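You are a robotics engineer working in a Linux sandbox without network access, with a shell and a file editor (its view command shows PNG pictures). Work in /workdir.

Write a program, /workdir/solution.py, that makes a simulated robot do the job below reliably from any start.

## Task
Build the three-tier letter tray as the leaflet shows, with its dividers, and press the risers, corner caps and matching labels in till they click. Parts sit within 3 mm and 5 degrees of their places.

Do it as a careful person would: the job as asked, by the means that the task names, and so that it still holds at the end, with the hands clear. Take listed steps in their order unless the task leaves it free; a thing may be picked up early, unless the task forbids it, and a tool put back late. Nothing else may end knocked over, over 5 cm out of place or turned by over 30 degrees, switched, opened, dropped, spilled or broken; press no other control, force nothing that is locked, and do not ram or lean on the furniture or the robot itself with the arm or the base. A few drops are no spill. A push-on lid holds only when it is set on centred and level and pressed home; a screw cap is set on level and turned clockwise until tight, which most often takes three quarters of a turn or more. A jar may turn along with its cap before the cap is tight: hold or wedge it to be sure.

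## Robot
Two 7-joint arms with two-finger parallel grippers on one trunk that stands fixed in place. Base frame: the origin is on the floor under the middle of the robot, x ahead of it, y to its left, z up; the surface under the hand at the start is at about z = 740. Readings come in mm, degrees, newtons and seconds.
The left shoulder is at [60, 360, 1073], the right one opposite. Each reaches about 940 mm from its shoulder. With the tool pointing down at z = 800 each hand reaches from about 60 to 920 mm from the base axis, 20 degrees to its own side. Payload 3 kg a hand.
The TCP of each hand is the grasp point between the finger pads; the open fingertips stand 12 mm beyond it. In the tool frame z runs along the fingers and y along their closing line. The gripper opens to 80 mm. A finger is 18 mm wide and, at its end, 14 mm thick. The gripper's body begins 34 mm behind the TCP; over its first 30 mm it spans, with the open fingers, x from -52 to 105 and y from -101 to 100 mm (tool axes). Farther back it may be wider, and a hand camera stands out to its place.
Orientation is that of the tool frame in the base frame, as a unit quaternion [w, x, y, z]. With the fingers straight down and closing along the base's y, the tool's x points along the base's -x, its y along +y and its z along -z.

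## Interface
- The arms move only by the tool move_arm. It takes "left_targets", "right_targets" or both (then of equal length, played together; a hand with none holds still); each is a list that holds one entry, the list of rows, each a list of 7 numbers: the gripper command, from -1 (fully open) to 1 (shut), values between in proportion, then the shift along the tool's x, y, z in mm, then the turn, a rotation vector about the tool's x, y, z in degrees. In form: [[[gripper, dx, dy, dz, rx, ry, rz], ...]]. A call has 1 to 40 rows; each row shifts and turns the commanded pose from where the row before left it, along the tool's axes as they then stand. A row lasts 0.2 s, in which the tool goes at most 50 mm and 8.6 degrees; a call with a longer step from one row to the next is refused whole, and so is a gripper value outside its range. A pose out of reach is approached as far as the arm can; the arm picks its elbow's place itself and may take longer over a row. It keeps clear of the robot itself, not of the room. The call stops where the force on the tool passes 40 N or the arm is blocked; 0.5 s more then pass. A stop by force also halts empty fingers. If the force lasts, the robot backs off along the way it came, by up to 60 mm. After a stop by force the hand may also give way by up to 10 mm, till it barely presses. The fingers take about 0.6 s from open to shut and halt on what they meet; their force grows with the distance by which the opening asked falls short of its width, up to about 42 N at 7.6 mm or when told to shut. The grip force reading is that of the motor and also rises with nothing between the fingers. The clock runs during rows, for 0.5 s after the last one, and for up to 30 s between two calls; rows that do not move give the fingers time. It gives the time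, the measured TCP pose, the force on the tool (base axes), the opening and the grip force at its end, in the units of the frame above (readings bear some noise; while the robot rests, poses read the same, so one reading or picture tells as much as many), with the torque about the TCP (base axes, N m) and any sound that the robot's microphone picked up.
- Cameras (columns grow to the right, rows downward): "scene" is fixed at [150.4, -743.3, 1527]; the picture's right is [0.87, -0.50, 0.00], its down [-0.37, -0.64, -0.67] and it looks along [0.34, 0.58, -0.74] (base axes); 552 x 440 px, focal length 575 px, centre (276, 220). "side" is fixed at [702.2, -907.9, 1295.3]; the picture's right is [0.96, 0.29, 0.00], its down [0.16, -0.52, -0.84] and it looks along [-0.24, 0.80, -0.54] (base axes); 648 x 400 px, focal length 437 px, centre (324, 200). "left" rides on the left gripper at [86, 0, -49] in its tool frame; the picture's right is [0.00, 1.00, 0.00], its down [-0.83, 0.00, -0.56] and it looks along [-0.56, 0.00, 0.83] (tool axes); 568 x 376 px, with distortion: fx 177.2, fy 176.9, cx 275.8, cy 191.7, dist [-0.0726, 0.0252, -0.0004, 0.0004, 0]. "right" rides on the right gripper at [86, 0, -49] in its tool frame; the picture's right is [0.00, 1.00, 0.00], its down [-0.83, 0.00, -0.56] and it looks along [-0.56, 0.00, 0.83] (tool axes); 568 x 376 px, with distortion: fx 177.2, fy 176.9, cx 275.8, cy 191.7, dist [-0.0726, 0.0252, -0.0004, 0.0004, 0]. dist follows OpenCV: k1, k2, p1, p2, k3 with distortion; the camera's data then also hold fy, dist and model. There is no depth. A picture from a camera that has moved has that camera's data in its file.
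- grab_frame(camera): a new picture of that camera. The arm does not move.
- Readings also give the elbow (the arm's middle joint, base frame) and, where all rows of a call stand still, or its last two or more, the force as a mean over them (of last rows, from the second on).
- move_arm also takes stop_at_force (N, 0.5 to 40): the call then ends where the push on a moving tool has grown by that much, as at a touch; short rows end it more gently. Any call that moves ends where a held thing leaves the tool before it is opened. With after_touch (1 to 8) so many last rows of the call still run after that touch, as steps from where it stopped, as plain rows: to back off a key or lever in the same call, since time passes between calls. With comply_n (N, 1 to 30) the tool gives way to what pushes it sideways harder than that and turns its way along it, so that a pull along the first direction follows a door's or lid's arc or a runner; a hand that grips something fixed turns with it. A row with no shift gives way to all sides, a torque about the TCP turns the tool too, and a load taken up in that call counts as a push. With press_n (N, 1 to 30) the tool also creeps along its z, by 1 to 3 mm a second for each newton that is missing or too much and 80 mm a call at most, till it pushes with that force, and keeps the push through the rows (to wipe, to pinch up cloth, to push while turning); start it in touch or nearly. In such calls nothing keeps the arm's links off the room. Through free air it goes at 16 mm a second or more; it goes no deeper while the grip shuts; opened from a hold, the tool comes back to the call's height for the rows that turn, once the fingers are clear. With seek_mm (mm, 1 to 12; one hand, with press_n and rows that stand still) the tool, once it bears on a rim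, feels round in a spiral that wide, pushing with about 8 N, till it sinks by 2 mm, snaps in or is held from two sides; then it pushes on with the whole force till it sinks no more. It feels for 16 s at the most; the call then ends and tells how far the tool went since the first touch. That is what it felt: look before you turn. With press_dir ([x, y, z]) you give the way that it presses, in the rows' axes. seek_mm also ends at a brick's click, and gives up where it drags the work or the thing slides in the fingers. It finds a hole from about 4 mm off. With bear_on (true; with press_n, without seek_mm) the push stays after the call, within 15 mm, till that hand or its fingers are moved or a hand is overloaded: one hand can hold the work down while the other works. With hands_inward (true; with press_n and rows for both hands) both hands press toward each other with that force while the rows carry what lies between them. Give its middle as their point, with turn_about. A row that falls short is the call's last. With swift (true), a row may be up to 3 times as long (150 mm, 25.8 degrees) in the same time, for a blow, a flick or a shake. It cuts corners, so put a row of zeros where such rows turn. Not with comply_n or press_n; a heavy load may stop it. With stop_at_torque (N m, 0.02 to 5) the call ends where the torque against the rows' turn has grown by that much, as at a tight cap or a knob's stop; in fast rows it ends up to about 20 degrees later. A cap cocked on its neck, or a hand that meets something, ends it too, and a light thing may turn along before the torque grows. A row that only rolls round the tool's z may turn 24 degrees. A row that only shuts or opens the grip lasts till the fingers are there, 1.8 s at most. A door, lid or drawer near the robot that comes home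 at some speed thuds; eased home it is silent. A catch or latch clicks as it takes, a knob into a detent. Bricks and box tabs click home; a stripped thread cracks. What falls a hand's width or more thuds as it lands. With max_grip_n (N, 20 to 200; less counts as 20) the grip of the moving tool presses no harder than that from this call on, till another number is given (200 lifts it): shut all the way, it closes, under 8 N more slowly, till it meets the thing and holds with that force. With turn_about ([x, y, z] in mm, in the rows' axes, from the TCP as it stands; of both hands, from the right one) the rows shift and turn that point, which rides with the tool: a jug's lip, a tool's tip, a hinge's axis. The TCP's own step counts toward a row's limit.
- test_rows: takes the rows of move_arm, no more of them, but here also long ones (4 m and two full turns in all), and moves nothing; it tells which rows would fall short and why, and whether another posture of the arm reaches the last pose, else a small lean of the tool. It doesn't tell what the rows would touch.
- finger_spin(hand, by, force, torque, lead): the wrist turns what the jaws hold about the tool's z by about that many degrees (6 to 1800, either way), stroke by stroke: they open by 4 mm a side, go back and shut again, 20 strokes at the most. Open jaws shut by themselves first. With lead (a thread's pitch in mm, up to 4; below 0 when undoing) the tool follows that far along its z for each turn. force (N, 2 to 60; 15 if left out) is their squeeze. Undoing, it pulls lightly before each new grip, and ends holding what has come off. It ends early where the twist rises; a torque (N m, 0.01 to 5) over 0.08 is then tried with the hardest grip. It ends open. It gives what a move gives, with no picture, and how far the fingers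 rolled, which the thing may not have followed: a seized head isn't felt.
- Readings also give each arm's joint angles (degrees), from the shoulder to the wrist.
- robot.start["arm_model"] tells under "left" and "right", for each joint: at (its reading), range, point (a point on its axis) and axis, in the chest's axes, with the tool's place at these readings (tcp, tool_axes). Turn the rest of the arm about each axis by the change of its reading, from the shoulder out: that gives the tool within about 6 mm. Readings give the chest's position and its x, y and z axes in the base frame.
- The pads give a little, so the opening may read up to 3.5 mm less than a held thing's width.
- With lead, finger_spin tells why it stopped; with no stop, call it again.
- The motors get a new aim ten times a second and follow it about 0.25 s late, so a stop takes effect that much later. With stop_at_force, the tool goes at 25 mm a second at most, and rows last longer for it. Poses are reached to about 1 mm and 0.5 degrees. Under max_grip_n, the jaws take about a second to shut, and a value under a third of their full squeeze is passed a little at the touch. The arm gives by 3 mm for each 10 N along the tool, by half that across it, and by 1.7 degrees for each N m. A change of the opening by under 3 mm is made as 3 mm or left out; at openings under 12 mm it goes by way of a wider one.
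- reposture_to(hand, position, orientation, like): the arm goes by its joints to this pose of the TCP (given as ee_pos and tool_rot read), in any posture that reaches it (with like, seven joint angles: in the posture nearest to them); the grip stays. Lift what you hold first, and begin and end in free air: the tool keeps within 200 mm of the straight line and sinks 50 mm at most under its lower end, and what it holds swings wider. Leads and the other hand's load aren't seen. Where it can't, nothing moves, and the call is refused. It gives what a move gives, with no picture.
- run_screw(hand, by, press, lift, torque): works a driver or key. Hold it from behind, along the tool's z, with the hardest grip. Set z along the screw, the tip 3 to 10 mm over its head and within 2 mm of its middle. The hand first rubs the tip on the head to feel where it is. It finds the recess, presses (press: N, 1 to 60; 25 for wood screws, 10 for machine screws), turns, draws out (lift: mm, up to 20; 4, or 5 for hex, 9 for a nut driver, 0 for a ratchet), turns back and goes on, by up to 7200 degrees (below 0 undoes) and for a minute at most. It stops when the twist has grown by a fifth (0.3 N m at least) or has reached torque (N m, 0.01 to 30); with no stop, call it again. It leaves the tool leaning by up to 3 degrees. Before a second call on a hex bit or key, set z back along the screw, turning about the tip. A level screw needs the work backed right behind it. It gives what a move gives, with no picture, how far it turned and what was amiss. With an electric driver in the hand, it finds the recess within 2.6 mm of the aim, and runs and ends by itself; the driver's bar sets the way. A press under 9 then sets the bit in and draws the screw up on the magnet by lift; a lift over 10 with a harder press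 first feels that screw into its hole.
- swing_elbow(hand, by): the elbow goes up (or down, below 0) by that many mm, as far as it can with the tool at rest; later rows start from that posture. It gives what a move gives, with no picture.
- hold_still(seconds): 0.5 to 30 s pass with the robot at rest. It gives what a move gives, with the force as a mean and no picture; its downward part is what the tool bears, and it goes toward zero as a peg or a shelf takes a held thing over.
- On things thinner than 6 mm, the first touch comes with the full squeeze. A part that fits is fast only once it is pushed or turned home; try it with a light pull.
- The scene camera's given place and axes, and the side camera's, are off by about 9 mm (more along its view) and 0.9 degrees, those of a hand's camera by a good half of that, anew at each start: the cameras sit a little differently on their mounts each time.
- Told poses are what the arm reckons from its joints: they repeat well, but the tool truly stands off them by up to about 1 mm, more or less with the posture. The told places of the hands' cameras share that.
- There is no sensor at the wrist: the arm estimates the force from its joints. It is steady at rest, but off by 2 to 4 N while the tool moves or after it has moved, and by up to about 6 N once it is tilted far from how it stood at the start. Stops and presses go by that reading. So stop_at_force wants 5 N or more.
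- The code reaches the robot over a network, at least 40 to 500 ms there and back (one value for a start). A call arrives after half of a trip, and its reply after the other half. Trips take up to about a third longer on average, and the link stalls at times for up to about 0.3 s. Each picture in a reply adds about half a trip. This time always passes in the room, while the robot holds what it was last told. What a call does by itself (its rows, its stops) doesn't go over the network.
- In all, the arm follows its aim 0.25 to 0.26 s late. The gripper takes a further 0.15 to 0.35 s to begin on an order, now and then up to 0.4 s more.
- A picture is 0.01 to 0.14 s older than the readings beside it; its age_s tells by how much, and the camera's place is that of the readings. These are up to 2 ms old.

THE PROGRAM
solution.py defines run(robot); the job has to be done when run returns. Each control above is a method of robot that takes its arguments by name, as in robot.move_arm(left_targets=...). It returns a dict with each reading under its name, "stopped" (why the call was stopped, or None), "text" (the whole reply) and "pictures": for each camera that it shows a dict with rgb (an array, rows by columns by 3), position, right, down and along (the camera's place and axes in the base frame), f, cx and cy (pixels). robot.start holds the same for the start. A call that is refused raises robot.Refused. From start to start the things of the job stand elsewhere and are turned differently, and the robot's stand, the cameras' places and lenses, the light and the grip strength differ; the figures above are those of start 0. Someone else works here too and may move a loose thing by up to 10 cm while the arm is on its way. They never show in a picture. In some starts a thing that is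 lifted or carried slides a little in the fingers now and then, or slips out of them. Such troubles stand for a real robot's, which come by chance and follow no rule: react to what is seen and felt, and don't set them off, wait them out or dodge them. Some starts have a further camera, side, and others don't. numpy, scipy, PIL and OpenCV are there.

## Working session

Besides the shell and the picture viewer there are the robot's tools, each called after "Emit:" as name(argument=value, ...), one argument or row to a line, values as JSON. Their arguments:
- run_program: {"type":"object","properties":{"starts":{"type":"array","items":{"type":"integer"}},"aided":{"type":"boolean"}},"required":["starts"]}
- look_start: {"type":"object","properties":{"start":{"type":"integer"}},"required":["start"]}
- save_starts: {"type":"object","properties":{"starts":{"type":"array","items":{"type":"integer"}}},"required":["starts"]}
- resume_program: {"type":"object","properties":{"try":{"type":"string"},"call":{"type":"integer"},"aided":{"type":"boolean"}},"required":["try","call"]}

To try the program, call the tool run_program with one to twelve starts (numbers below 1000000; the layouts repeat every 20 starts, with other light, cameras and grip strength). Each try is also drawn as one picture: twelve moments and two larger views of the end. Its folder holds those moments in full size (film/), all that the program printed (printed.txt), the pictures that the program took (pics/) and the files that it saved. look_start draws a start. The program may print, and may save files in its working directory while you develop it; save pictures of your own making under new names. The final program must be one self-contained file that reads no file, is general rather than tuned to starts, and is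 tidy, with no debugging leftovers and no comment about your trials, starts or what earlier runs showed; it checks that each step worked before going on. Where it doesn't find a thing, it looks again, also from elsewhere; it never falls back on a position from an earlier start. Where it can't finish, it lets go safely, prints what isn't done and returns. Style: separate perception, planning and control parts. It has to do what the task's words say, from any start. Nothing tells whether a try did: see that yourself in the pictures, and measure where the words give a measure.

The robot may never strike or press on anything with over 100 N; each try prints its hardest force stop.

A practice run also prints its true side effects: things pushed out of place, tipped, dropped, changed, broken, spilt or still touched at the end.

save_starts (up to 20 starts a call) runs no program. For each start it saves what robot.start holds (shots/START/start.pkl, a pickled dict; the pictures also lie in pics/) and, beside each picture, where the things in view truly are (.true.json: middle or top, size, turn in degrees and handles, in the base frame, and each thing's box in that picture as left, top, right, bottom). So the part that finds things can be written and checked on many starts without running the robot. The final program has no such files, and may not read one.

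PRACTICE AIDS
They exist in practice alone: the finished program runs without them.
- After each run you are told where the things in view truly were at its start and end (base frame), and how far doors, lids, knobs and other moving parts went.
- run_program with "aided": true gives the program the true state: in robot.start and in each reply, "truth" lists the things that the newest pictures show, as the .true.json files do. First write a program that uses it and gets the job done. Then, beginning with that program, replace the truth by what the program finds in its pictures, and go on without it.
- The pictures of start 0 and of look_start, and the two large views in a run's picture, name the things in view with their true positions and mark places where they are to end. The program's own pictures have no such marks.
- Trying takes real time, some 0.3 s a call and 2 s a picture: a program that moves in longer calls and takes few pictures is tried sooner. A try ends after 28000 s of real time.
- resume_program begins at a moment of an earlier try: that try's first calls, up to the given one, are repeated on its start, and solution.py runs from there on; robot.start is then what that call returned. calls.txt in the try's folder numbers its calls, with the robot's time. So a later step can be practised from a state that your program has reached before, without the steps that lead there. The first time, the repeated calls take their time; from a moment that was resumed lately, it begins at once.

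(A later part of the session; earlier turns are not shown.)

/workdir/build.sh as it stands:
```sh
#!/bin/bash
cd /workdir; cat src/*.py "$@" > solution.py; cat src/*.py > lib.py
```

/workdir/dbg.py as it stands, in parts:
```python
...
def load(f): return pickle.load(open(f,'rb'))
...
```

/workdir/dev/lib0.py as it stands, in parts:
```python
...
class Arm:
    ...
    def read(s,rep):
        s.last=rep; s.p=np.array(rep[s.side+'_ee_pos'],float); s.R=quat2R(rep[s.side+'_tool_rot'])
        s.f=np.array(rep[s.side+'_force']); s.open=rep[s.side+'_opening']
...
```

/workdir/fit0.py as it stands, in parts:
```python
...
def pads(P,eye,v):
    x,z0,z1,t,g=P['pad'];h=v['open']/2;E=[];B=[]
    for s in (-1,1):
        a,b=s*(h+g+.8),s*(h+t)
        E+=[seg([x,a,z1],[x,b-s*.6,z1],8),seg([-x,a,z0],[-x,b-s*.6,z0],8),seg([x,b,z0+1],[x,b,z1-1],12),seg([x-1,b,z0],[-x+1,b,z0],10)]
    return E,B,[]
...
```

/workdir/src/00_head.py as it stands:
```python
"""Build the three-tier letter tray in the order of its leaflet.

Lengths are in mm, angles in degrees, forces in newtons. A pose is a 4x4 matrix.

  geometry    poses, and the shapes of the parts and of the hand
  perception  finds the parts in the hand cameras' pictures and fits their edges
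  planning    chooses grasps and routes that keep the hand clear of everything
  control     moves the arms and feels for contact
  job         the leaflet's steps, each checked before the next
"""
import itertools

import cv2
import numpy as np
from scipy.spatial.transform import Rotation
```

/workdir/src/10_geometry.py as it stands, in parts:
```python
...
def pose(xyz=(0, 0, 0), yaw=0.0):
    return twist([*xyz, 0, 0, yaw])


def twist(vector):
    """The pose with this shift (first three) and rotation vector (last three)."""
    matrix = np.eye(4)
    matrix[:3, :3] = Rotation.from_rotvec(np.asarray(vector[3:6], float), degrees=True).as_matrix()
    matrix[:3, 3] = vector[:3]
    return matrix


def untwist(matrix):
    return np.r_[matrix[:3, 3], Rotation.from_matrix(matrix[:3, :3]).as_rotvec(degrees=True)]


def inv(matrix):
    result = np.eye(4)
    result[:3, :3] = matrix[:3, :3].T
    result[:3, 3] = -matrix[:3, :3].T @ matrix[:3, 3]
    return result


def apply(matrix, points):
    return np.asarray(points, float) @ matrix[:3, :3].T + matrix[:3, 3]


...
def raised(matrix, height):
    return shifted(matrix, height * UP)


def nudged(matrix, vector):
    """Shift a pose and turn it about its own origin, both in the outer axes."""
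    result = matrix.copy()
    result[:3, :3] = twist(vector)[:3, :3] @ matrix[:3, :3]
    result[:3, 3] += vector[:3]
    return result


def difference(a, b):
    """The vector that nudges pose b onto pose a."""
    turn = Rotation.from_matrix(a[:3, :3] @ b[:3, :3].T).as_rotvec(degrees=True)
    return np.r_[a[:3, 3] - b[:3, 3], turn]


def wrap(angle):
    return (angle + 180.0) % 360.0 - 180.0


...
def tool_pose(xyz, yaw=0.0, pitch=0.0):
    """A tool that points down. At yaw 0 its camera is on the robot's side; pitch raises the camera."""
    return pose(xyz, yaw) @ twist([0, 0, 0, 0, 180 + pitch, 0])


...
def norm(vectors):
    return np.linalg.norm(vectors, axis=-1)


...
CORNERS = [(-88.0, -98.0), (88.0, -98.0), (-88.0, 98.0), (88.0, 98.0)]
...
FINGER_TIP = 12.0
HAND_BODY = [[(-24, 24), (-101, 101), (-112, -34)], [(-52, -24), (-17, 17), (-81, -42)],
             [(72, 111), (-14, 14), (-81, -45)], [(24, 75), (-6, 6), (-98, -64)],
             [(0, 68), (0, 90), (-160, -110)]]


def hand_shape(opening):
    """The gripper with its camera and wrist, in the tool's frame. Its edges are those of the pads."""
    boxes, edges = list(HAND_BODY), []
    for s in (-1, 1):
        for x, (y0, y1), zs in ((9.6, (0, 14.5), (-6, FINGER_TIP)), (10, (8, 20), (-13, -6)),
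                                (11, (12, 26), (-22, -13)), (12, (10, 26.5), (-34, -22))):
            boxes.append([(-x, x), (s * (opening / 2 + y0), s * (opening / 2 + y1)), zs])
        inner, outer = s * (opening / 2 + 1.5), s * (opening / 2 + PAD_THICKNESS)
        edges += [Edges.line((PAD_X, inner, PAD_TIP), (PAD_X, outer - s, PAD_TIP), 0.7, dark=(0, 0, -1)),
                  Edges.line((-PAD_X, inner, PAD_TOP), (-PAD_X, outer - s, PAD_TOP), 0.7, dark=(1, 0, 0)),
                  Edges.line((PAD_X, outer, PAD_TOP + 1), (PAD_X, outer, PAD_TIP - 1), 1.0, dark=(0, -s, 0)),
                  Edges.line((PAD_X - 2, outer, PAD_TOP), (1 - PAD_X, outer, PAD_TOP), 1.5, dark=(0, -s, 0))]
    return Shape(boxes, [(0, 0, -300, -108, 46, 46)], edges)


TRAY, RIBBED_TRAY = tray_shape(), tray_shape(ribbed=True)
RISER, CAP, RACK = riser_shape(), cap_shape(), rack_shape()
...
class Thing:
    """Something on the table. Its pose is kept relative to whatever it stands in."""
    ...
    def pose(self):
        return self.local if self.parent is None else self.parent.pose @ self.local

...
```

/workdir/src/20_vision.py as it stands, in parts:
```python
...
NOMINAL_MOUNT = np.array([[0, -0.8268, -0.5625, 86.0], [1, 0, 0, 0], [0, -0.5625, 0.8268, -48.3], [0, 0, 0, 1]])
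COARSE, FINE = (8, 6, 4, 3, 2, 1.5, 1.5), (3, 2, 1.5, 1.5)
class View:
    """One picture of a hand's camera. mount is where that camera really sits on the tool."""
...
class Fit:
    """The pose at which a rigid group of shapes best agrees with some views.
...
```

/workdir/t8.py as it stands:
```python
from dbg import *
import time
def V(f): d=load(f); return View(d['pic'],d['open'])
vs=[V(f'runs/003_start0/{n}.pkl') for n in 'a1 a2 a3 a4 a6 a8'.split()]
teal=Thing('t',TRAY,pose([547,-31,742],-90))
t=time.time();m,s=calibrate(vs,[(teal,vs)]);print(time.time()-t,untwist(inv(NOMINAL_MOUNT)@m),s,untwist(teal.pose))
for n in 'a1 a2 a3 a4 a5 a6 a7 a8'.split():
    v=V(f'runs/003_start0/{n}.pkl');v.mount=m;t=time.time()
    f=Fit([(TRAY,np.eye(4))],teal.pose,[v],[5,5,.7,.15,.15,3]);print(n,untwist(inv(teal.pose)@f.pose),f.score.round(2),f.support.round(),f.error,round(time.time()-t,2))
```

View /workdir/start0/pics/000_scene.png

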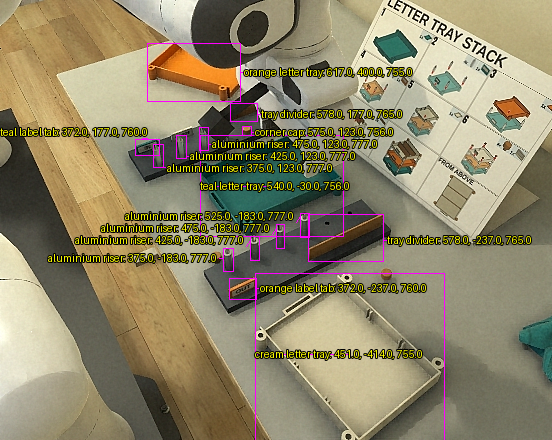

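```bash
cd /workdir && cat dev/e1.py dev/e2.py dev/e3.py && ls runs/*/ && cat shots/0/pics/*scene*.true.json | head -80
```

```text
def run(robot):
    L=Arm(robot,'left'); Rr=Arm(robot,'right')
    print([a for a in dir(robot) if not a.startswith('__')])
    rep=L.go([500,150,950],down(0))
    print(rep['text']); print(rep.keys(), rep['pictures'].keys())
    rep=L.snap('a0'); print(rep.keys()); print(rep['text'])
    Rr.go([450,-400,1000],down(0))
    L.go([470,-30,880],down(0)); L.snap('a1')
    L.go([430,-30,830],down(0)); L.snap('a2')
    L.go([430,-30,795],down(0)); L.snap('a3')
    L.go([440,40,830],down(0)); L.snap('a4')
    L.go([440,40,880],down(0))
    L.go([340,150,840],down(0)); L.snap('a5')
    L.go([340,150,880],down(0))
    L.go([420,150,840],down(-90)); L.snap('a6')
    L.go([520,150,840],down(-90)); L.snap('a7')
    L.go([620,150,840],down(-90)); L.snap('a8')
    L.go([550,350,880],down(-45)); L.snap('a9')
    L.go([550,350,950],down(0))
    Rr.go([430,-414,900],down(0)); Rr.snap('b0')
    Rr.go([430,-414,830],down(0)); Rr.snap('b1')
    Rr.go([451,-414,800],down(90)); Rr.snap('b2')
    Rr.go([451,-414,860],down(0))
    Rr.go([451,-320,800],down(-90)); Rr.snap('b3')
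    Rr.go([451,-320,900],down(-90))
def run(robot):
    L=Arm(robot,'left'); Rr=Arm(robot,'right')
    L.go([500,150,950],down(0))
    print('zero rows')
    for i in range(3): L.send([[-1,0,0,0,0,0,0]])
    print('0.3 steps y')
    for i in range(6): L.send([[-1,0,0.3,0,0,0,0]])
    print('-0.3 steps y')
    for i in range(6): L.send([[-1,0,-0.3,0,0,0,0]])
    print('0.5 steps x')
    for i in range(4): L.send([[-1,0.5,0,0,0,0,0]])
    print('there and back')
    for i in range(3):
        L.send([[-1,0,40,0,0,0,0]]*2); L.send([[-1,0,-40,0,0,0,0]]*2)
    print('down in steps')
    for i in range(4): L.send([[-1,0,0,10,0,0,0]])
    print('down slowly')
    for i in range(2): L.send([[-1,0,0,2,0,0,0]]*10)
    for i in range(2): L.send([[-1,0,0,-2,0,0,0]]*10+[[-1,0,0,0,0,0,0]]*4)
    r=robot.hold_still(seconds=1); print(r['text'])
    L.go([500,250,950],down(0))
    for o in (80,60,40,30,20,14,8,0):
        L.grip(o); L.snap('f%d'%o)
    L.grip(80)
    # look at the right hand from the left one
    Rr.go([450,-100,950],down(0))
    L.go([450,200,980],down(-90,0)); 
    L.go([450,150,1000],down(-90,-45)); L.snap('h0'); L.snap('h0s','side'); L.snap('h0c','scene')
    Rr.go([450,-120,950],down(45)); L.snap('h1')
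    Rr.go([450,-120,950],down(90)); L.snap('h2'); L.snap('h2s','side')
    Rr.go([450,-120,950],down(0)); 
    Rr.go([450,-150,950],down(-90)); L.snap('h3')
    print(robot.test_rows(left_targets=[[[-1,0,0,0,0,0,170]]]))
def run(robot):
    L=Arm(robot,'left'); Rr=Arm(robot,'right')
    # ribs and pocket from close
    Rr.go([451,-414,880],down(0))
    T=lambda x,y: np.array([451.5,-419,0])+Rz(-173)@np.array([x,y,0])
    k=0
    for (x,y,yaw,z) in [(5,-30,7,765),(5,38,7,765),(-10,4,7,800),(-5,-30,187,765),(-5,38,187,765),(10,4,187,800),(0,-45,-83,775)]:
        Rr.go(T(x,y)+[0,0,830],down(yaw if abs(yaw-187)>1 or k>3 else 97)); Rr.go(T(x,y)+[0,0,830],down(yaw)) if yaw!=-83 else None
        if yaw==-83: break
        Rr.go(T(x,y)+[0,0,z],hold=2); Rr.snap('c%d'%k); k+=1; Rr.go(T(x,y)+[0,0,830])
    Rr.go([451,-414,900],down(90)); Rr.go([451,-414,950],down(0))
    def show(n):
        L.go([L.cp[0],L.cp[1],900]); L.go([450,120,980],down(0),hold=2); L.snap(n+'_own')
        Rr.go([450,-60,905],down(90,-45)) if 0 else None
    # viewer: right camera looks along +y
    Rv=down(90,-56)
    def viewer(d,z): Rr.go(np.array([450,120-d,z])-Rv@np.array([86,0,-48.3]),Rv,hold=2)
    def pick(p,o,yaw=0):
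        L.go([p[0],p[1],880],down(yaw)); L.grip(o); L.go([p[0],p[1],p[2]+30],hold=2); L.snap('h%d_%d'%(p[0],p[2])); L.fine(p); L.grip(0); L.up(15,step=3); L.up(60)
    def back(p,yaw=0):
        L.go([p[0],p[1],900],down(yaw)); L.go([p[0],p[1],p[2]+25]); L.fine([p[0],p[1],p[2]+10]); L.go([p[0],p[1],p[2]-1],step=2,stop_at_force=10); L.grip(30); L.up(80); L.sync()
    for n,p,o in [('riser',(525,123,785),30),('cap',(625,123,768),32),('div',(578,177,782),20),('label',(451,177,776),20)]:
        pick(p,o); show(n)
        viewer(150,950); Rr.snap(n+'_side'); 
        L.go([450,120,980],down(-90),hold=2); Rr.snap(n+'_side2'); L.go([450,120,980],down(0))
        viewer(300,1000)
        back(p)
runs/002_start19/:
pics

runs/003_start0/:
a0.pkl
a1.pkl
a2.pkl
a3.pkl
a4.pkl
a5.pkl
a6.pkl
a7.pkl
a8.pkl
a9.pkl
b0.pkl
b1.pkl
b2.pkl
b3.pkl
calls.txt
film
film.png
pics
printed.txt
solution.py

runs/004_start0/:
calls.txt
f0.pkl
f14.pkl
f20.pkl
f30.pkl
f40.pkl
f60.pkl
f8.pkl
f80.pkl
film
film.png
h0.pkl
h0c.pkl
h0s.pkl
h1.pkl
h2.pkl
h2s.pkl
h3.pkl
pics
printed.txt
solution.py

runs/005_start0/:
c0.pkl
c1.pkl
c2.pkl
c3.pkl
c4.pkl
c5.pkl
calls.txt
cap_own.pkl
cap_side.pkl
cap_side2.pkl
div_own.pkl
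div_side.pkl
div_side2.pkl
film
film.png
h451_776.pkl
h525_785.pkl
h578_782.pkl
h625_768.pkl
label_own.pkl
label_side.pkl
label_side2.pkl
pics
printed.txt
riser_own.pkl
riser_side.pkl
riser_side2.pkl
solution.py
{"time_s": 0.0, "things": [{"name": "teal letter tray", "centre": [540.0, -30.0, 756.0], "size": [194.0, 232.0, 32.0], "yaw": -90.0, "tilt": 0, "foot_top_z": [740.0, 772.0], "box": [200, 135, 343, 236]}, {"name": "orange letter tray", "centre": [617.0, 400.0, 755.0], "size": [194.0, 232.0, 30.0], "yaw": 33.0, "tilt": 0, "foot_top_z": [740.0, 770.0], "box": [147, 43, 240, 101]}, {"name": "cream letter tray", "centre": [451.0, -414.0, 755.0], "size": [194.0, 232.0, 30.0], "yaw": -173.0, "tilt": 0, "foot_top_z": [740.0, 770.0], "box": [255, 273, 444, 440]}, {"name": "tray divider", "centre": [578.0, 177.0, 765.0], "size": [155.0, 3.0, 38.0], "yaw": 0.0, "tilt": 0, "foot_top_z": [746.0, 784.0], "box": [230, 103, 257, 121]}, {"name": "tray divider", "centre": [578.0, -237.0, 765.0], "size": [155.0, 3.0, 38.0], "yaw": 0.0, "tilt": 0, "foot_top_z": [746.0, 784.0], "box": [308, 214, 383, 261]}, {"name": "aluminium riser", "centre": [375.0, 123.0, 777.0], "size": [14.0, 14.0, 61.0], "yaw": -90.0, "tilt": 0, "foot_top_z": [746.0, 807.0], "box": [153, 144, 163, 167]}, {"name": "aluminium riser", "centre": [375.0, -183.0, 777.0], "size": [14.0, 14.0, 61.0], "yaw": -90.0, "tilt": 0, "foot_top_z": [746.0, 807.0], "box": [223, 248, 233, 271]}, {"name": "aluminium riser", "centre": [425.0, 123.0, 777.0], "size": [14.0, 14.0, 61.0], "yaw": -90.0, "tilt": 0, "foot_top_z": [746.0, 807.0], "box": [176, 135, 186, 158]}, {"name": "aluminium riser", "centre": [425.0, -183.0, 777.0], "size": [14.0, 14.0, 61.0], "yaw": -90.0, "tilt": 0, "foot_top_z": [746.0, 807.0], "box": [250, 236, 259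, 260]}, {"name": "teal label tab", "centre": [372.0, 177.0, 760.0], "size": [48.0, 5.0, 28.0], "yaw": 0.0, "tilt": 0, "foot_top_z": [746.0, 774.0], "box": [135, 139, 159, 155]}, {"name": "aluminium riser", "centre": [475.0, 123.0, 777.0], "size": [14.0, 14.0, 61.0], "yaw": -90.0, "tilt": 0, "foot_top_z": [746.0, 807.0], "box": [199, 127, 208, 150]}, {"name": "aluminium riser", "centre": [475.0, -183.0, 777.0], "size": [14.0, 14.0, 61.0], "yaw": -90.0, "tilt": 0, "foot_top_z": [746.0, 807.0], "box": [276, 224, 284, 248]}, {"name": "aluminium riser", "centre": [525.0, 123.0, 777.0], "size": [14.0, 14.0, 61.0], "yaw": -90.0, "tilt": 0, "foot_top_z": [746.0, 807.0]}, {"name": "aluminium riser", "centre": [525.0, -183.0, 777.0], "size": [14.0, 14.0, 61.0], "yaw": -90.0, "tilt": 0, "foot_top_z": [746.0, 807.0], "box": [300, 213, 309, 237]}, {"name": "orange label tab", "centre": [372.0, -237.0, 760.0], "size": [48.0, 5.0, 28.0], "yaw": 0.0, "tilt": 0, "foot_top_z": [746.0, 774.0], "box": [229, 278, 256, 299]}, {"name": "corner cap", "centre": [575.0, 123.0, 756.0], "size": [18.0, 18.0, 19.0], "yaw": -90.0, "tilt": 0, "foot_top_z": [746.0, 765.0], "box": [242, 126, 251, 135]}]}
```

```bash
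cd /workdir && python - <<'E'
import re
s=open('src/10_geometry.py').read()
s=s.replace('''HAND_BODY = [[(-24, 24), (-101, 101), (-112, -34)], [(-52, -24), (-17, 17), (-81, -42)],
             [(72, 111), (-14, 14), (-81, -45)], [(24, 75), (-6, 6), (-98, -64)],
             [(0, 68), (0, 90), (-160, -110)]]


def hand_shape(opening):
    """The gripper with its camera and wrist, in the tool's frame. Its edges are those of the pads."""
    boxes, edges = list(HAND_BODY), []
''','''HAND_BODY = [[(-24, 24), (-101, 101), (-112, -34)], [(-52, -24), (-17, 17), (-81, -42)]]
HAND_FITTINGS = [[(72, 111), (-14, 14), (-81, -45)], [(24, 75), (-6, 6), (-98, -64)], [(0, 68), (0, 90), (-160, -110)]]


@functools.lru_cache(maxsize=None)
def hand_shape(opening, fittings=True):
    """The gripper with its camera and wrist, in the tool's frame. Its edges are those of the pads."""
    boxes, edges = HAND_BODY + HAND_FITTINGS * fittings, []
''')
open('src/10_geometry.py','w').write(s)
s=open('src/00_head.py').read()
s=s.replace('import itertools','import functools\nimport itertools')
open('src/00_head.py','w').write(s)
s=open('src/20_vision.py').read()
s=s.replace('hand_shape(opening)','hand_shape(round(opening, 1), fittings=False)')
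open('src/20_vision.py','w').write(s)
E
./build.sh && python t8.py
```

```text
0.42154550552368164 [-0.35 -2.15 -3.83 -0.25  0.05 -0.3 ] 0.8675840212934474 [544.78 -28.34 742.1    0.1   -0.07 -90.01]
a1 [-0.02  0.18  0.18  0.05  0.04  0.03] 0.91 400.0 [0.09 0.07 0.11 0.05 0.08 0.05] 0.03
a2 [ 0.16  0.1  -0.03 -0.01  0.03  0.04] 0.92 367.0 [0.1  0.1  0.09 0.04 0.06 0.07] 0.02
a3 [ 0.31 -0.23  0.19 -0.06  0.01 -0.05] 0.92 289.0 [0.11 0.1  0.2  0.12 0.06 0.09] 0.02
a4 [ 0.55  0.03 -0.01  0.1  -0.05 -0.06] 0.88 347.0 [0.13 0.11 0.09 0.06 0.08 0.07] 0.02
a5 [ 1.11 -0.02 -0.19 -0.06 -0.07 -0.11] 0.95 227.0 [0.57 0.49 0.25 0.09 0.09 0.17] 0.02
a6 [-0.76 -0.22  0.28 -0.05  0.03 -0.08] 0.88 223.0 [0.27 0.15 0.13 0.07 0.07 0.09] 0.02
a7 [-0.34 -0.1  -0.32  0.01  0.   -0.09] 0.84 201.0 [0.3  0.13 0.14 0.07 0.06 0.1 ] 0.02
a8 [-0.89  0.2  -0.45  0.03  0.03 -0.03] 0.83 225.0 [0.28 0.17 0.14 0.07 0.05 0.1 ] 0.02
```

```bash
cd /workdir && cat runs/005_start0/printed.txt | cut -c1-260 | tail -40; python - <<'E'
import pickle
d=pickle.load(open('shots/0/start.pkl','rb'))
print(d.keys()); print(d['text'][:3000])
print({k:v for k,v in d['pictures']['left'].items() if k!='rgb'})
E
```

```text
left 6 rows t=174.4 [578.3 177.3 782.9] [ 0.    0.23 -0.34] F [0.9 0.  0.2] T [-0.2, 0.07, 0.17] open 19.7 0.1 []
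left 1 rows t=175.9 [578.4 177.3 782.9] [ 0.11  0.23 -0.34] F [0.8 0.  0.3] T [-0.2, 0.06, 0.18] open 2.3 42.1 []
left 5 rows t=177.8 [578.4 177.3 797.1] [ 0.    0.34 -0.34] F [ 1.1 -0.1 -0.2] T [-0.21, 0.0, 0.12] open 2.3 42.1 []
left 2 rows t=179.2 [577.7 177.6 856.8] [ 0.11  0.34 -0.34] F [0.8 0.3 0. ] T [-0.15, 0.01, -0.16] open 2.3 41.8 []
left 1 rows t=180.4 [578.3 177.2 900.6] [ 0.    0.23 -0.23] F [-1.1  0.9 -1.3] T [-0.27, -0.08, 0.09] open 2.3 42.0 []
left 6 rows t=182.6 [450.1 121.6 980.9] [ 0.    0.23 -0.23] F [-0.1  0.4 -0.7] T [-0.04, -0.06, -0.01] open 2.3 42.0 []
right 6 rows t=185.4 [ 375.2 -719.6  913.6] [ -40.94  -33.54 -122.4 ] F [-0.7 -0.6 -0.6] T [0.2, -0.17, -0.08] open 80.0 0.1 []
left 14 rows t=190.0 [450.  120.5 981.4] [  0.13   0.25 -90.4 ] F [ 1.3  1.9 -0.1] T [-0.27, 0.11, 0.08] open 2.3 41.9 []
left 12 rows t=193.8 [450.  120.7 981.1] [ 0.11  0.   -0.46] F [ 1.8 -0.2 -2.2] T [-0.14, 0.13, -0.1] open 2.3 42.2 []
right 6 rows t=196.0 [ 442.1 -603.1  997.7] [ -40.95  -33.4  -122.42] F [-0.6 -0.9 -0.4] T [0.3, -0.03, -0.11] open 80.0 0.0 []
left 4 rows t=197.7 [577.6 177.5 900.6] [-0.11  0.11 -0.23] F [-0.1  0.4 -1. ] T [-0.31, -0.11, 0.15] open 2.3 42.0 []
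left 3 rows t=199.2 [577.4 177.2 807.9] [-0.11  0.   -0.23] F [1.  1.1 0.1] T [-0.33, 0.09, 0.14] open 2.3 41.5 []
left 1 rows t=200.3 [577.9 177.  798.6] [-0.11  0.11 -0.34] F [ 1.   0.8 -1.4] T [-0.29, 0.0, 0.12] open 2.3 41.6 []
left 6 rows t=202.5 [577.9 177.  792.9] [-0.11  0.11 -0.34] F [-0.6  1.1  1.9] T [-0.32, -0.12, 0.09] open 2.3 41.8 []
left 6 rows t=204.7 [577.9 177.4 782.8] [-0.11  0.23 -0.23] F [0.1 0.6 3.4] T [-0.2, 0.09, 0.03] open 2.3 41.8 []
left 1 rows t=206.2 [577.8 177.4 781.7] [-0.11  0.23 -0.23] F [ 0.2  1.  -0.1] T [-0.14, -0.02, 0.1] open 30.2 0.1 []
left 2 rows t=207.5 [578.  177.5 861.7] [-0.11  0.23 -0.23] F [ 1.5 -0.3 -1. ] T [-0.02, 0.19, 0.07] open 30.2 0.0 []
left 2 rows t=209.0 [578.1 177.4 861.6] [-0.11  0.23 -0.23] F [ 1.2 -0.2 -0.8] T [-0.04, 0.16, 0.06] open 30.2 0.1 []
left 3 rows t=210.7 [450.5 176.5 880.3] [0.   0.   0.23] F [-0.3  0.2 -2.2] T [-0.13, -0.09, -0.05] open 30.2 0.0 []
left 1 rows t=212.0 [450.4 176.6 880.3] [0.   0.11 0.23] F [-0.3  0.6 -1.8] T [-0.16, -0.15, -0.02] open 20.3 0.2 []
left 4 rows t=213.7 [451.1 177.5 806.2] [0.   0.11 0.23] F [-0.3  1.5  0.7] T [-0.28, -0.03, 0.13] open 20.3 0.1 []
left 1 rows t=215.4 [451.1 177.1 783. ] [0.   0.11 0.23] F [-0.4  2.4  1.7] T [-0.31, -0.05, 0.0] open 20.3 0.0 []
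left 6 rows t=217.5 [451.  177.  776.6] [0.   0.11 0.23] F [ 0.7 -0.5  0.7] T [0.06, -0.15, 0.0] open 20.3 0.1 []
left 1 rows t=219.3 [451.  177.  776.7] [0.   0.11 0.23] F [ 0.6 -0.5  0.7] T [0.05, -0.15, 0.01] open 4.1 42.1 []
left 5 rows t=221.2 [450.8 177.2 790.7] [0.   0.11 0.23] F [ 0.6 -0.6 -3.3] T [-0.05, -0.04, -0.01] open 4.1 41.8 []
left 2 rows t=222.5 [450.6 177.2 850.5] [0.   0.11 0.23] F [ 1.   0.9 -0.2] T [-0.22, 0.04, 0.08] open 4.1 42.1 []
left 2 rows t=223.8 [450.6 177.5 900.2] [0.   0.11 0.23] F [ 0.9  1.2 -1.9] T [-0.17, 0.1, 0.0] open 4.1 41.6 []
left 5 rows t=225.8 [449.7 119.8 980.3] [0.   0.11 0.23] F [ 0.9  1.  -0.7] T [-0.29, 0.04, 0.01] open 4.1 42.0 []
right 6 rows t=228.4 [ 375.1 -720.1  913.4] [ -40.94  -33.54 -122.4 ] F [-0.4 -1.1 -0.7] T [0.21, -0.16, -0.13] open 80.0 0.0 []
left 14 rows t=232.9 [449.8 119.9 980.2] [ -0.    -0.   -90.16] F [ 0.1  0.4 -1.2] T [-0.29, -0.12, 0.06] open 4.1 41.9 []
left 12 rows t=236.9 [449.9 119.9 980. ] [ 0.23 -0.23 -0.11] F [ 1.2 -1.1 -0.5] T [-0.07, -0.1, 0.05] open 4.1 41.8 []
right 6 rows t=239.0 [ 442.2 -603.   997.8] [ -40.94  -33.54 -122.4 ] F [-0.5 -0.4  0.1] T [0.31, -0.2, -0.08] open 80.0 0.0 []
left 3 rows t=240.6 [450.3 176.5 900.1] [0.11 0.   0.11] F [-1.3 -0.9 -0.7] T [-0.14, -0.06, 0.1] open 4.1 42.1 []
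left 3 rows t=242.2 [450.4 177.3 800.7] [0.11 0.   0.11] F [-0.7  1.4  0.6] T [-0.32, -0.14, 0.26] open 4.1 41.6 []
left 1 rows t=243.3 [450.4 177.  792.4] [0.11 0.   0.11] F [-0.4  0.6 -0.9] T [-0.43, -0.23, 0.18] open 4.1 42.3 []
left 6 rows t=245.5 [450.9 177.2 786.6] [0.11 0.11 0.11] F [1.7 0.5 0.3] T [-0.2, 0.02, 0.19] open 4.1 42.3 []
left 6 rows t=247.8 [451.1 177.2 776.6] [0.11 0.11 0.11] F [ 0.1 -0.6  1.2] T [-0.29, -0.03, 0.04] open 4.1 41.9 ["stopped in row 6 (left hand): the force on the tool changed by as much as was asked; the commanded pose now lies on the row's line, as far along 
left 1 rows t=249.3 [451.1 177.3 776.6] [0.11 0.11 0.11] F [ 0.2 -0.4  0.8] T [-0.29, -0.02, 0.03] open 29.9 0.1 []
left 2 rows t=251.4 [451.4 176.5 856.5] [0.11 0.11 0.11] F [ 0.3  0.4 -0.5] T [-0.08, 0.05, 0.14] open 29.9 0.1 []
left 2 rows t=253.6 [450.4 177.1 856.5] [0.11 0.11 0.11] F [ 0.8 -0.5  0.4] T [0.01, 0.06, 0.04] open 29.9 0.0 []
dict_keys(['stopped', 'text', 'time_s', 'left_ee_pos', 'left_tool_rot', 'left_force', 'left_ft_torque', 'left_opening', 'left_gripper_force', 'left_joint angles', 'left_elbow', 'right_ee_pos', 'right_tool_rot', 'right_force', 'right_ft_torque', 'right_opening', 'right_gripper_force', 'right_joint angles', 'right_elbow', 'chest position', 'chest axes', 'pictures', 'arm_model'])
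time_s: 0.0
left_ee_pos: [575.0, 110.2, 1003.0]
left_tool_rot: [0.0, 0.0, 1.0, 0.001]
left_force: [0.0, 0.0, 0.0]
left_ft_torque: [0.0, 0.0, 0.0]
left_opening: 80.0
left_gripper_force: 0.1
left_joint angles: [20.3, 8.4, 5.7, 118.4, -1.2, 53.3, 26.7]
left_elbow: [176.8, 308.1, 1373.9]
right_ee_pos: [432.1, -278.8, 1072.2]
right_tool_rot: [0.0, 0.0, 1.0, 0.0]
right_force: [0.0, 0.0, 0.0]
right_ft_torque: [0.0, 0.0, 0.0]
right_opening: 80.0
right_gripper_force: 0.0
right_joint angles: [7.6, -29.7, 4.4, 147.9, 2.4, 61.8, 10.2]
right_elbow: [-24.9, -364.8, 1388.0]
chest position: [-0.1, 0.0, 1073.0]
chest axes: [[1.0, 0.0004, 0.0], [-0.0004, 1.0, 0.0], [0.0, 0.0, 1.0]]
{'position': array([ 488.6,  110.9, 1050.9]), 'right': array([1.0e-04, 1.0e+00, 1.2e-03]), 'down': array([ 8.253e-01, -8.000e-04,  5.647e-01]), 'along': array([ 0.5647,  0.001 , -0.8253]), 'f': 177.2, 'cx': 275.8, 'cy': 191.7, 'fy': 176.9, 'dist': array([-0.0726,  0.0252, -0.0004,  0.0004,  0.    ]), 'model': 'radial', 'age_s': 0.033}
```

```bash
cd /workdir && cat > dev/lib1.py <<'E'

import pickle, time
np.set_printoptions(precision=2,suppress=True,linewidth=200)
FLIP = twist([0,0,0,0,180,0])
def angles_of(tool):
    return Rotation.from_matrix((tool @ FLIP)[:3,:3]).as_euler("ZYX", degrees=True)
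def from_angles(xyz, angles):
    m=np.eye(4); m[:3,:3]=Rotation.from_euler("ZYX",angles,degrees=True).as_matrix(); m[:3,3]=xyz
    return m @ FLIP
class XArm:
    def __init__(s,robot,side):
        s.r,s.side=robot,side; s.sign=1 if side=='left' else -1
        s.read(robot.start); s.aim=s.tool.copy(); s.g=float(np.clip(1-s.open/40,-1,1)) if s.gf<10 else 1.0
        s.mount=NOMINAL_MOUNT; s.offset=np.zeros(3); s.n=0
    def read(s,rep):
        q=rep[s.side+'_tool_rot']; m=np.eye(4); m[:3,:3]=Rotation.from_quat([*q[1:],q[0]]).as_matrix(); m[:3,3]=rep[s.side+'_ee_pos']
        s.tool=m; s.f=np.array(rep[s.side+'_force']); s.t=np.array(rep[s.side+'_ft_torque']); s.open=rep[s.side+'_opening']; s.gf=rep[s.side+'_gripper_force']; s.last=rep
    def coords(s,tool):
        a=angles_of(tool); c=np.degrees(np.arctan2(tool[1,3]-360*s.sign,tool[0,3]-60))-45*s.sign
        a[0]=c+wrap(a[0]-c); return np.r_[tool[:3,3],a]
    def between(s,a,b,step):
        a,b=s.coords(a),s.coords(b); n=int(max(1,np.ceil(norm(b[:3]-a[:3])/step-1e-6),np.ceil(np.abs(b[3:]-a[3:]).sum()/8.3)))
        return [from_angles(c[:3],c[3:]) for c in np.linspace(a,b,n+1)[1:]]
    def move(s,*stops,step=45,rest=0,quiet=False,**kw):
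        poses=[s.aim]
        for st in stops: poses+=s.between(poses[-1],st,step)
        poses+=[poses[-1]]*rest
        rows=[[s.g,*map(float,untwist(inv(a)@b))] for a,b in zip(poses,poses[1:])]
        s.aim=poses[-1]
        for i in range(0,len(rows),40):
            rep=s.r.move_arm(**{s.side+'_targets':[rows[i:i+40]]},**kw); s.read(rep)
            extra=[l for l in rep['text'].split('\n') if not l.startswith(('left_','right_','time_s','chest','left joints','right joints','truth'))]
            if not quiet or extra: print(s.side[0],len(rows),'t=%.1f'%rep['time_s'],s.tool[:3,3],angles_of(s.tool),'F',s.f,'T',s.t,'open',s.open,s.gf,extra,{k:v for k,v in rep.items() if not k.startswith(('left','right','chest','time','text','pict','truth','stopped'))} or '')
            if rep['stopped'] or 'press_n' in kw or 'reach' in rep['text']:
                s.aim=s.aim.copy(); s.aim[:3,3]=s.tool[:3,3]
                if 'reach' in rep['text']: s.aim=s.tool.copy()
                break
        return rep
    def grip(s,mm,**kw):
        s.g=float(np.clip(1-mm/40,-1,1)); return s.move(rest=1,**kw)
    def up(s,d,**kw): return s.move(raised(s.aim,d),**kw)
    def look(s,name=None,cam=None):
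        pic=s.r.grab_frame(camera=cam or s.side)['pictures'][cam or s.side]
        if name: pickle.dump(dict(pic=pic,tool=s.tool,open=s.open,mount=s.mount,offset=s.offset),open(name+'.pkl','wb'))
        if cam is None: return View(pic,s.open,s.mount,s.offset)
    def fine(s,goal,h=6):
        aim=goal.copy()
        for i in range(3):
            s.move(raised(aim,h),quiet=True); s.move(aim,step=1.5,rest=2,quiet=True); e=difference(goal,s.tool)
            if norm(e[:2])<0.3 and norm(e[3:])<0.3: break
            aim=nudged(aim,e*0.8)
        print('  fine',i,e)
def setup(robot,tray_pose):
    A={k:XArm(robot,k) for k in ('left','right')}
    for k,a in A.items():
        a.offset=np.array([-.55,.75,0])
        a.mount=NOMINAL_MOUNT@twist([-0.3,-2.1,-3.83,-0.24,0.03,-0.3] if k=='left' else [-0.3,-3.4,-1.83,-0.37,-0.2,0.05])
    return A['left'],A['right']
def fit(thing,views,spread,reaches=COARSE,others=()):
    f=Fit([(thing.shape,np.eye(4))],thing.pose,views,spread,reaches,others)
    print('  fit',thing.name,untwist(f.pose),'d',difference(f.pose,thing.pose),'score %.2f %.0f'%(f.score,f.support),f.error); thing.pose=f.pose; return f
E
cat > dev/e4.py <<'E'
def run(robot):
    L,R=setup(robot,None)
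    teal=Thing('teal',TRAY,pose([545.5,-29.3,742],-90))
    R.move(tool_pose([400,-450,1000]))
    L.move(tool_pose([470,-30,880]),rest=2); fit(teal,[L.look()],[5,5,.7,.15,.15,3])
    def riser(x,corner,off,mode):
        print('== riser',x,corner,off,mode)
        L.move(tool_pose([x,123,870]),quiet=True); L.grip(30,quiet=True); L.fine(tool_pose([x,123,785])); L.grip(0); L.up(15,step=3,quiet=True); L.up(70,rest=2,quiet=True)
        v=L.look('r%d_held'%x); r=Thing('riser',RISER,pose(v.tool[:3,3]-[0,0,31])); fit(r,[v],[2,.5,2,1,3,.01]); held=inv(v.tool)@r.pose; print('  held',untwist(held))
        hole=apply(teal.pose,[*CORNERS[corner],30])
        L.move(tool_pose([hole[0],hole[1],870]),quiet=True); L.fine(tool_pose(hole+[0,0,31+8+15])); v=L.look('r%d_hover'%x)
        fit(teal,[v],[2,2,.5,.15,.15,.5],FINE,[(RISER,v.tool@held)])
        hole=apply(teal.pose,[*CORNERS[corner],30]); d=(v.tool@held)[:3,3]-v.tool[:3,3]
        L.fine(tool_pose(hole-d+[off,0,8+2]))
        if mode=='steps':
            for i in range(16):
                rep=L.up(-1,rest=2)
                if L.f[2]>30 or rep['stopped']: break
        elif mode=='stop':
            L.up(-14,step=1,stop_at_force=8); L.move(rest=10,press_n=15);  L.move(rest=10,press_n=25)
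        elif mode=='seek':
            L.up(-14,step=1,stop_at_force=6); L.move(rest=10,press_n=25,seek_mm=4)
        L.look('r%d_done'%x)
        L.grip(30); L.up(70,rest=2); v=L.look('r%d_after'%x); fit(teal,[v],[2,2,.5,.15,.15,.5],FINE)
        r.pose=pose(apply(teal.pose,[*CORNERS[corner],30])); fit(r,[v],[.3,.3,3,1,1,.01],others=[(TRAY,teal.pose)]); print('  in tray',untwist(inv(teal.pose)@r.pose))
    riser(525,0,0,'steps')
    riser(475,2,1.5,'steps')
    riser(425,1,0,'stop')
    riser(375,3,3.5,'seek')
E
./build.sh dev/lib1.py dev/e4.py
```

```text
(no output)
```

Emit:
run_program(
  starts=[0],
  aided=true,
)

```text
start 0: the program ran to its end; ended at 244 s after 154 calls; force stops 0; side effects: none; picture: runs/006_start0/film.png
truly, at the start (base frame, mm): teal letter tray middle [540.0, -30.0, 756.0], turned -90.0 degrees; orange letter tray middle [617.0, 400.0, 755.0], turned 33.0 degrees; cream letter tray middle [451.0, -414.0, 755.0], turned -173.0 degrees; tray divider middle [578.0, 177.0, 765.0], turned 0.0 degrees; tray divider middle [578.0, -237.0, 765.0], turned 0.0 degrees; aluminium riser middle [375.0, 123.0, 777.0], turned -90.0 degrees; aluminium riser middle [375.0, -183.0, 777.0], turned -90.0 degrees; aluminium riser middle [425.0, 123.0, 777.0], turned -90.0 degrees; aluminium riser middle [425.0, -183.0, 777.0], turned -90.0 degrees; teal label tab middle [372.0, 177.0, 760.0], turned 0.0 degrees; aluminium riser middle [475.0, 123.0, 777.0], turned -90.0 degrees; aluminium riser middle [475.0, -183.0, 777.0], turned -90.0 degrees; aluminium riser middle [525.0, 123.0, 777.0], turned -90.0 degrees; aluminium riser middle [525.0, -183.0, 777.0], turned -90.0 degrees; orange label tab middle [372.0, -237.0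, 760.0], turned 0.0 degrees; corner cap middle [575.0, 123.0, 756.0], turned -90.0 degrees
truly, at the end (base frame, mm): teal letter tray middle [538.0, -29.0, 756.0], turned -91.0 degrees; orange letter tray middle [617.0, 400.0, 755.0], turned 33.0 degrees; cream letter tray middle [451.0, -414.0, 755.0], turned -173.0 degrees; tray divider middle [578.0, 177.0, 765.0], turned 0.0 degrees; tray divider middle [578.0, -237.0, 765.0], turned 0.0 degrees; aluminium riser middle [639.0, -119.0, 795.0], turned -90.0 degrees; aluminium riser middle [375.0, -183.0, 777.0], turned -90.0 degrees; aluminium riser middle [483.0, -116.0, 747.0], turned 89.0 degrees; aluminium riser middle [425.0, -183.0, 777.0], turned -90.0 degrees; teal label tab middle [372.0, 177.0, 760.0], turned 0.0 degrees; aluminium riser middle [590.0, 95.0, 747.0], turned -83.0 degrees; aluminium riser middle [475.0, -183.0, 777.0], turned -90.0 degrees; aluminium riser middle [447.0, 61.0, 795.0], turned -91.0 degrees; aluminium riser middle [525.0, -183.0, 777.0], turned -90.0 degrees; orange label tab middle [372.0, -237.0, 760.0], turned 0.0 degrees; corner cap middle [575.0, 123.0, 756.0], turned -90.0 degrees
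 -0.23 -0.46] F [-4.   1.1 24.5] T [-0.22  0.01  0.09] open 13.3 42.0 [] 
l 1 t=189.2 [ 445.3 -118.3  809.4] [ 0.34 -0.23 -0.46] F [ 0.7 -2.2  1.1] T [0.06 0.14 0.02] open 30.2 0.0 [] 
l 4 t=190.9 [ 444.4 -116.1  865.4] [ 0.23  0.23 -0.34] F [ 0.2  1.6 -2. ] T [-0.27  0.01  0.12] open 30.2 0.1 [] 
  fit teal [544.33 -26.25 742.61   0.28   0.12 -92.04] d [ 0.56  2.98 -0.14 -0.14 -0.05 -0.84] score 0.78 309 [0.15 0.13 0.15 0.06 0.07 0.06]
  fit riser [ 443.2  -111.4   771.07    1.75   -0.19   -0.  ] d [ 0.   -0.57 -0.99  1.75 -0.19 -0.  ] score 0.54 49 [0.29 0.22 0.71 0.33 0.76 0.01]
  in tray [ 88.58 -97.98  29.01   1.23   1.15  92.04]
== riser 375 3 3.5 seek
  fine 2 [-0.1  -0.4   0.8   0.11  0.23 -0.23]
l 1 t=206.4 [375.1 123.5 784.1] [ 0.23 -0.23 -0.12] F [1.2 1.8 0.5] T [-0.42  0.06  0.05] open 13.0 42.6 [] 
  fit riser [373.94 122.66 840.18   0.08   0.6    0.  ] d [-0.86  0.02  1.83  0.08  0.6   0.  ] score 0.78 105 [0.27 0.08 0.15 0.13 0.29 0.01]
  held [   1.01    0.07   29.16    0.39 -179.1     0.28]
  fine 2 [-0.42 -0.22  0.69  0.23 -0.   -0.11]
  fit teal [544.05 -26.24 742.01   0.25   0.07 -91.99] d [-0.28  0.01 -0.6  -0.04 -0.01  0.05] score 0.92 224 [0.07 0.13 0.22 0.12 0.07 0.06]
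  fine 2 [ 0.51 -0.73  2.15  0.11 -0.23 -0.11]
l 14 t=235.3 [ 642.4 -117.3  809.2] [ 0.11  0.34 -0.34] F [0.9 0.8 3.1] T [-0.21  0.04  0.06] open 13.0 42.5 ["stopped in row 5 (left hand): the force on the tool changed by as much as was asked; the commanded pose now lies on the row's line, as far along as the tool got"] 
l 10 t=239.8 [ 640.3 -118.4  801.4] [ 0.11 -0.46 -0.  ] F [-0.7  3.3  3. ] T [-0.46 -0.25  0.05] open 13.3 42.1 ['the left tool went since the first touch: [-2.1, -1.3, -8.0]', 'heard: snap', 'stopped in row 10 (left hand): it sank and bears again, or is held from two sides; the commanded pose is now the measured one'] {'the left tool went since the first touch': [-2.1, -1.3, -8.0], 'heard': 'snap'}
l 1 t=241.9 [ 640.3 -119.   800. ] [ 0.11  0.23 -0.11] F [0.6 0.6 1.2] T [-0.23 -0.02  0.06] open 30.2 0.0 [] 
l 4 t=243.6 [ 639.2 -118.7  870.4] [ 0.11  0.23 -0.11] F [ 0.9  1.  -2. ] T [-0.3  -0.04  0.06] open 30.2 0.0 [] 
  fit teal [543.84 -28.06 741.75   0.39  -0.11 -91.25] d [-0.2  -1.82 -0.26 -0.03 -0.2   0.74] score 0.78 180 [0.11 0.15 0.22 0.1  0.11 0.07]
  fit riser [ 639.88 -118.45  771.64   -0.09    0.69   -0.  ] d [ 0.14 -0.19 -0.37 -0.09  0.69 -0.  ] score 0.70 62 [0.29 0.19 0.77 0.28 0.77 0.01]
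  in tray [88.19 98.14 29.63 -1.02  0.57 91.24]
```

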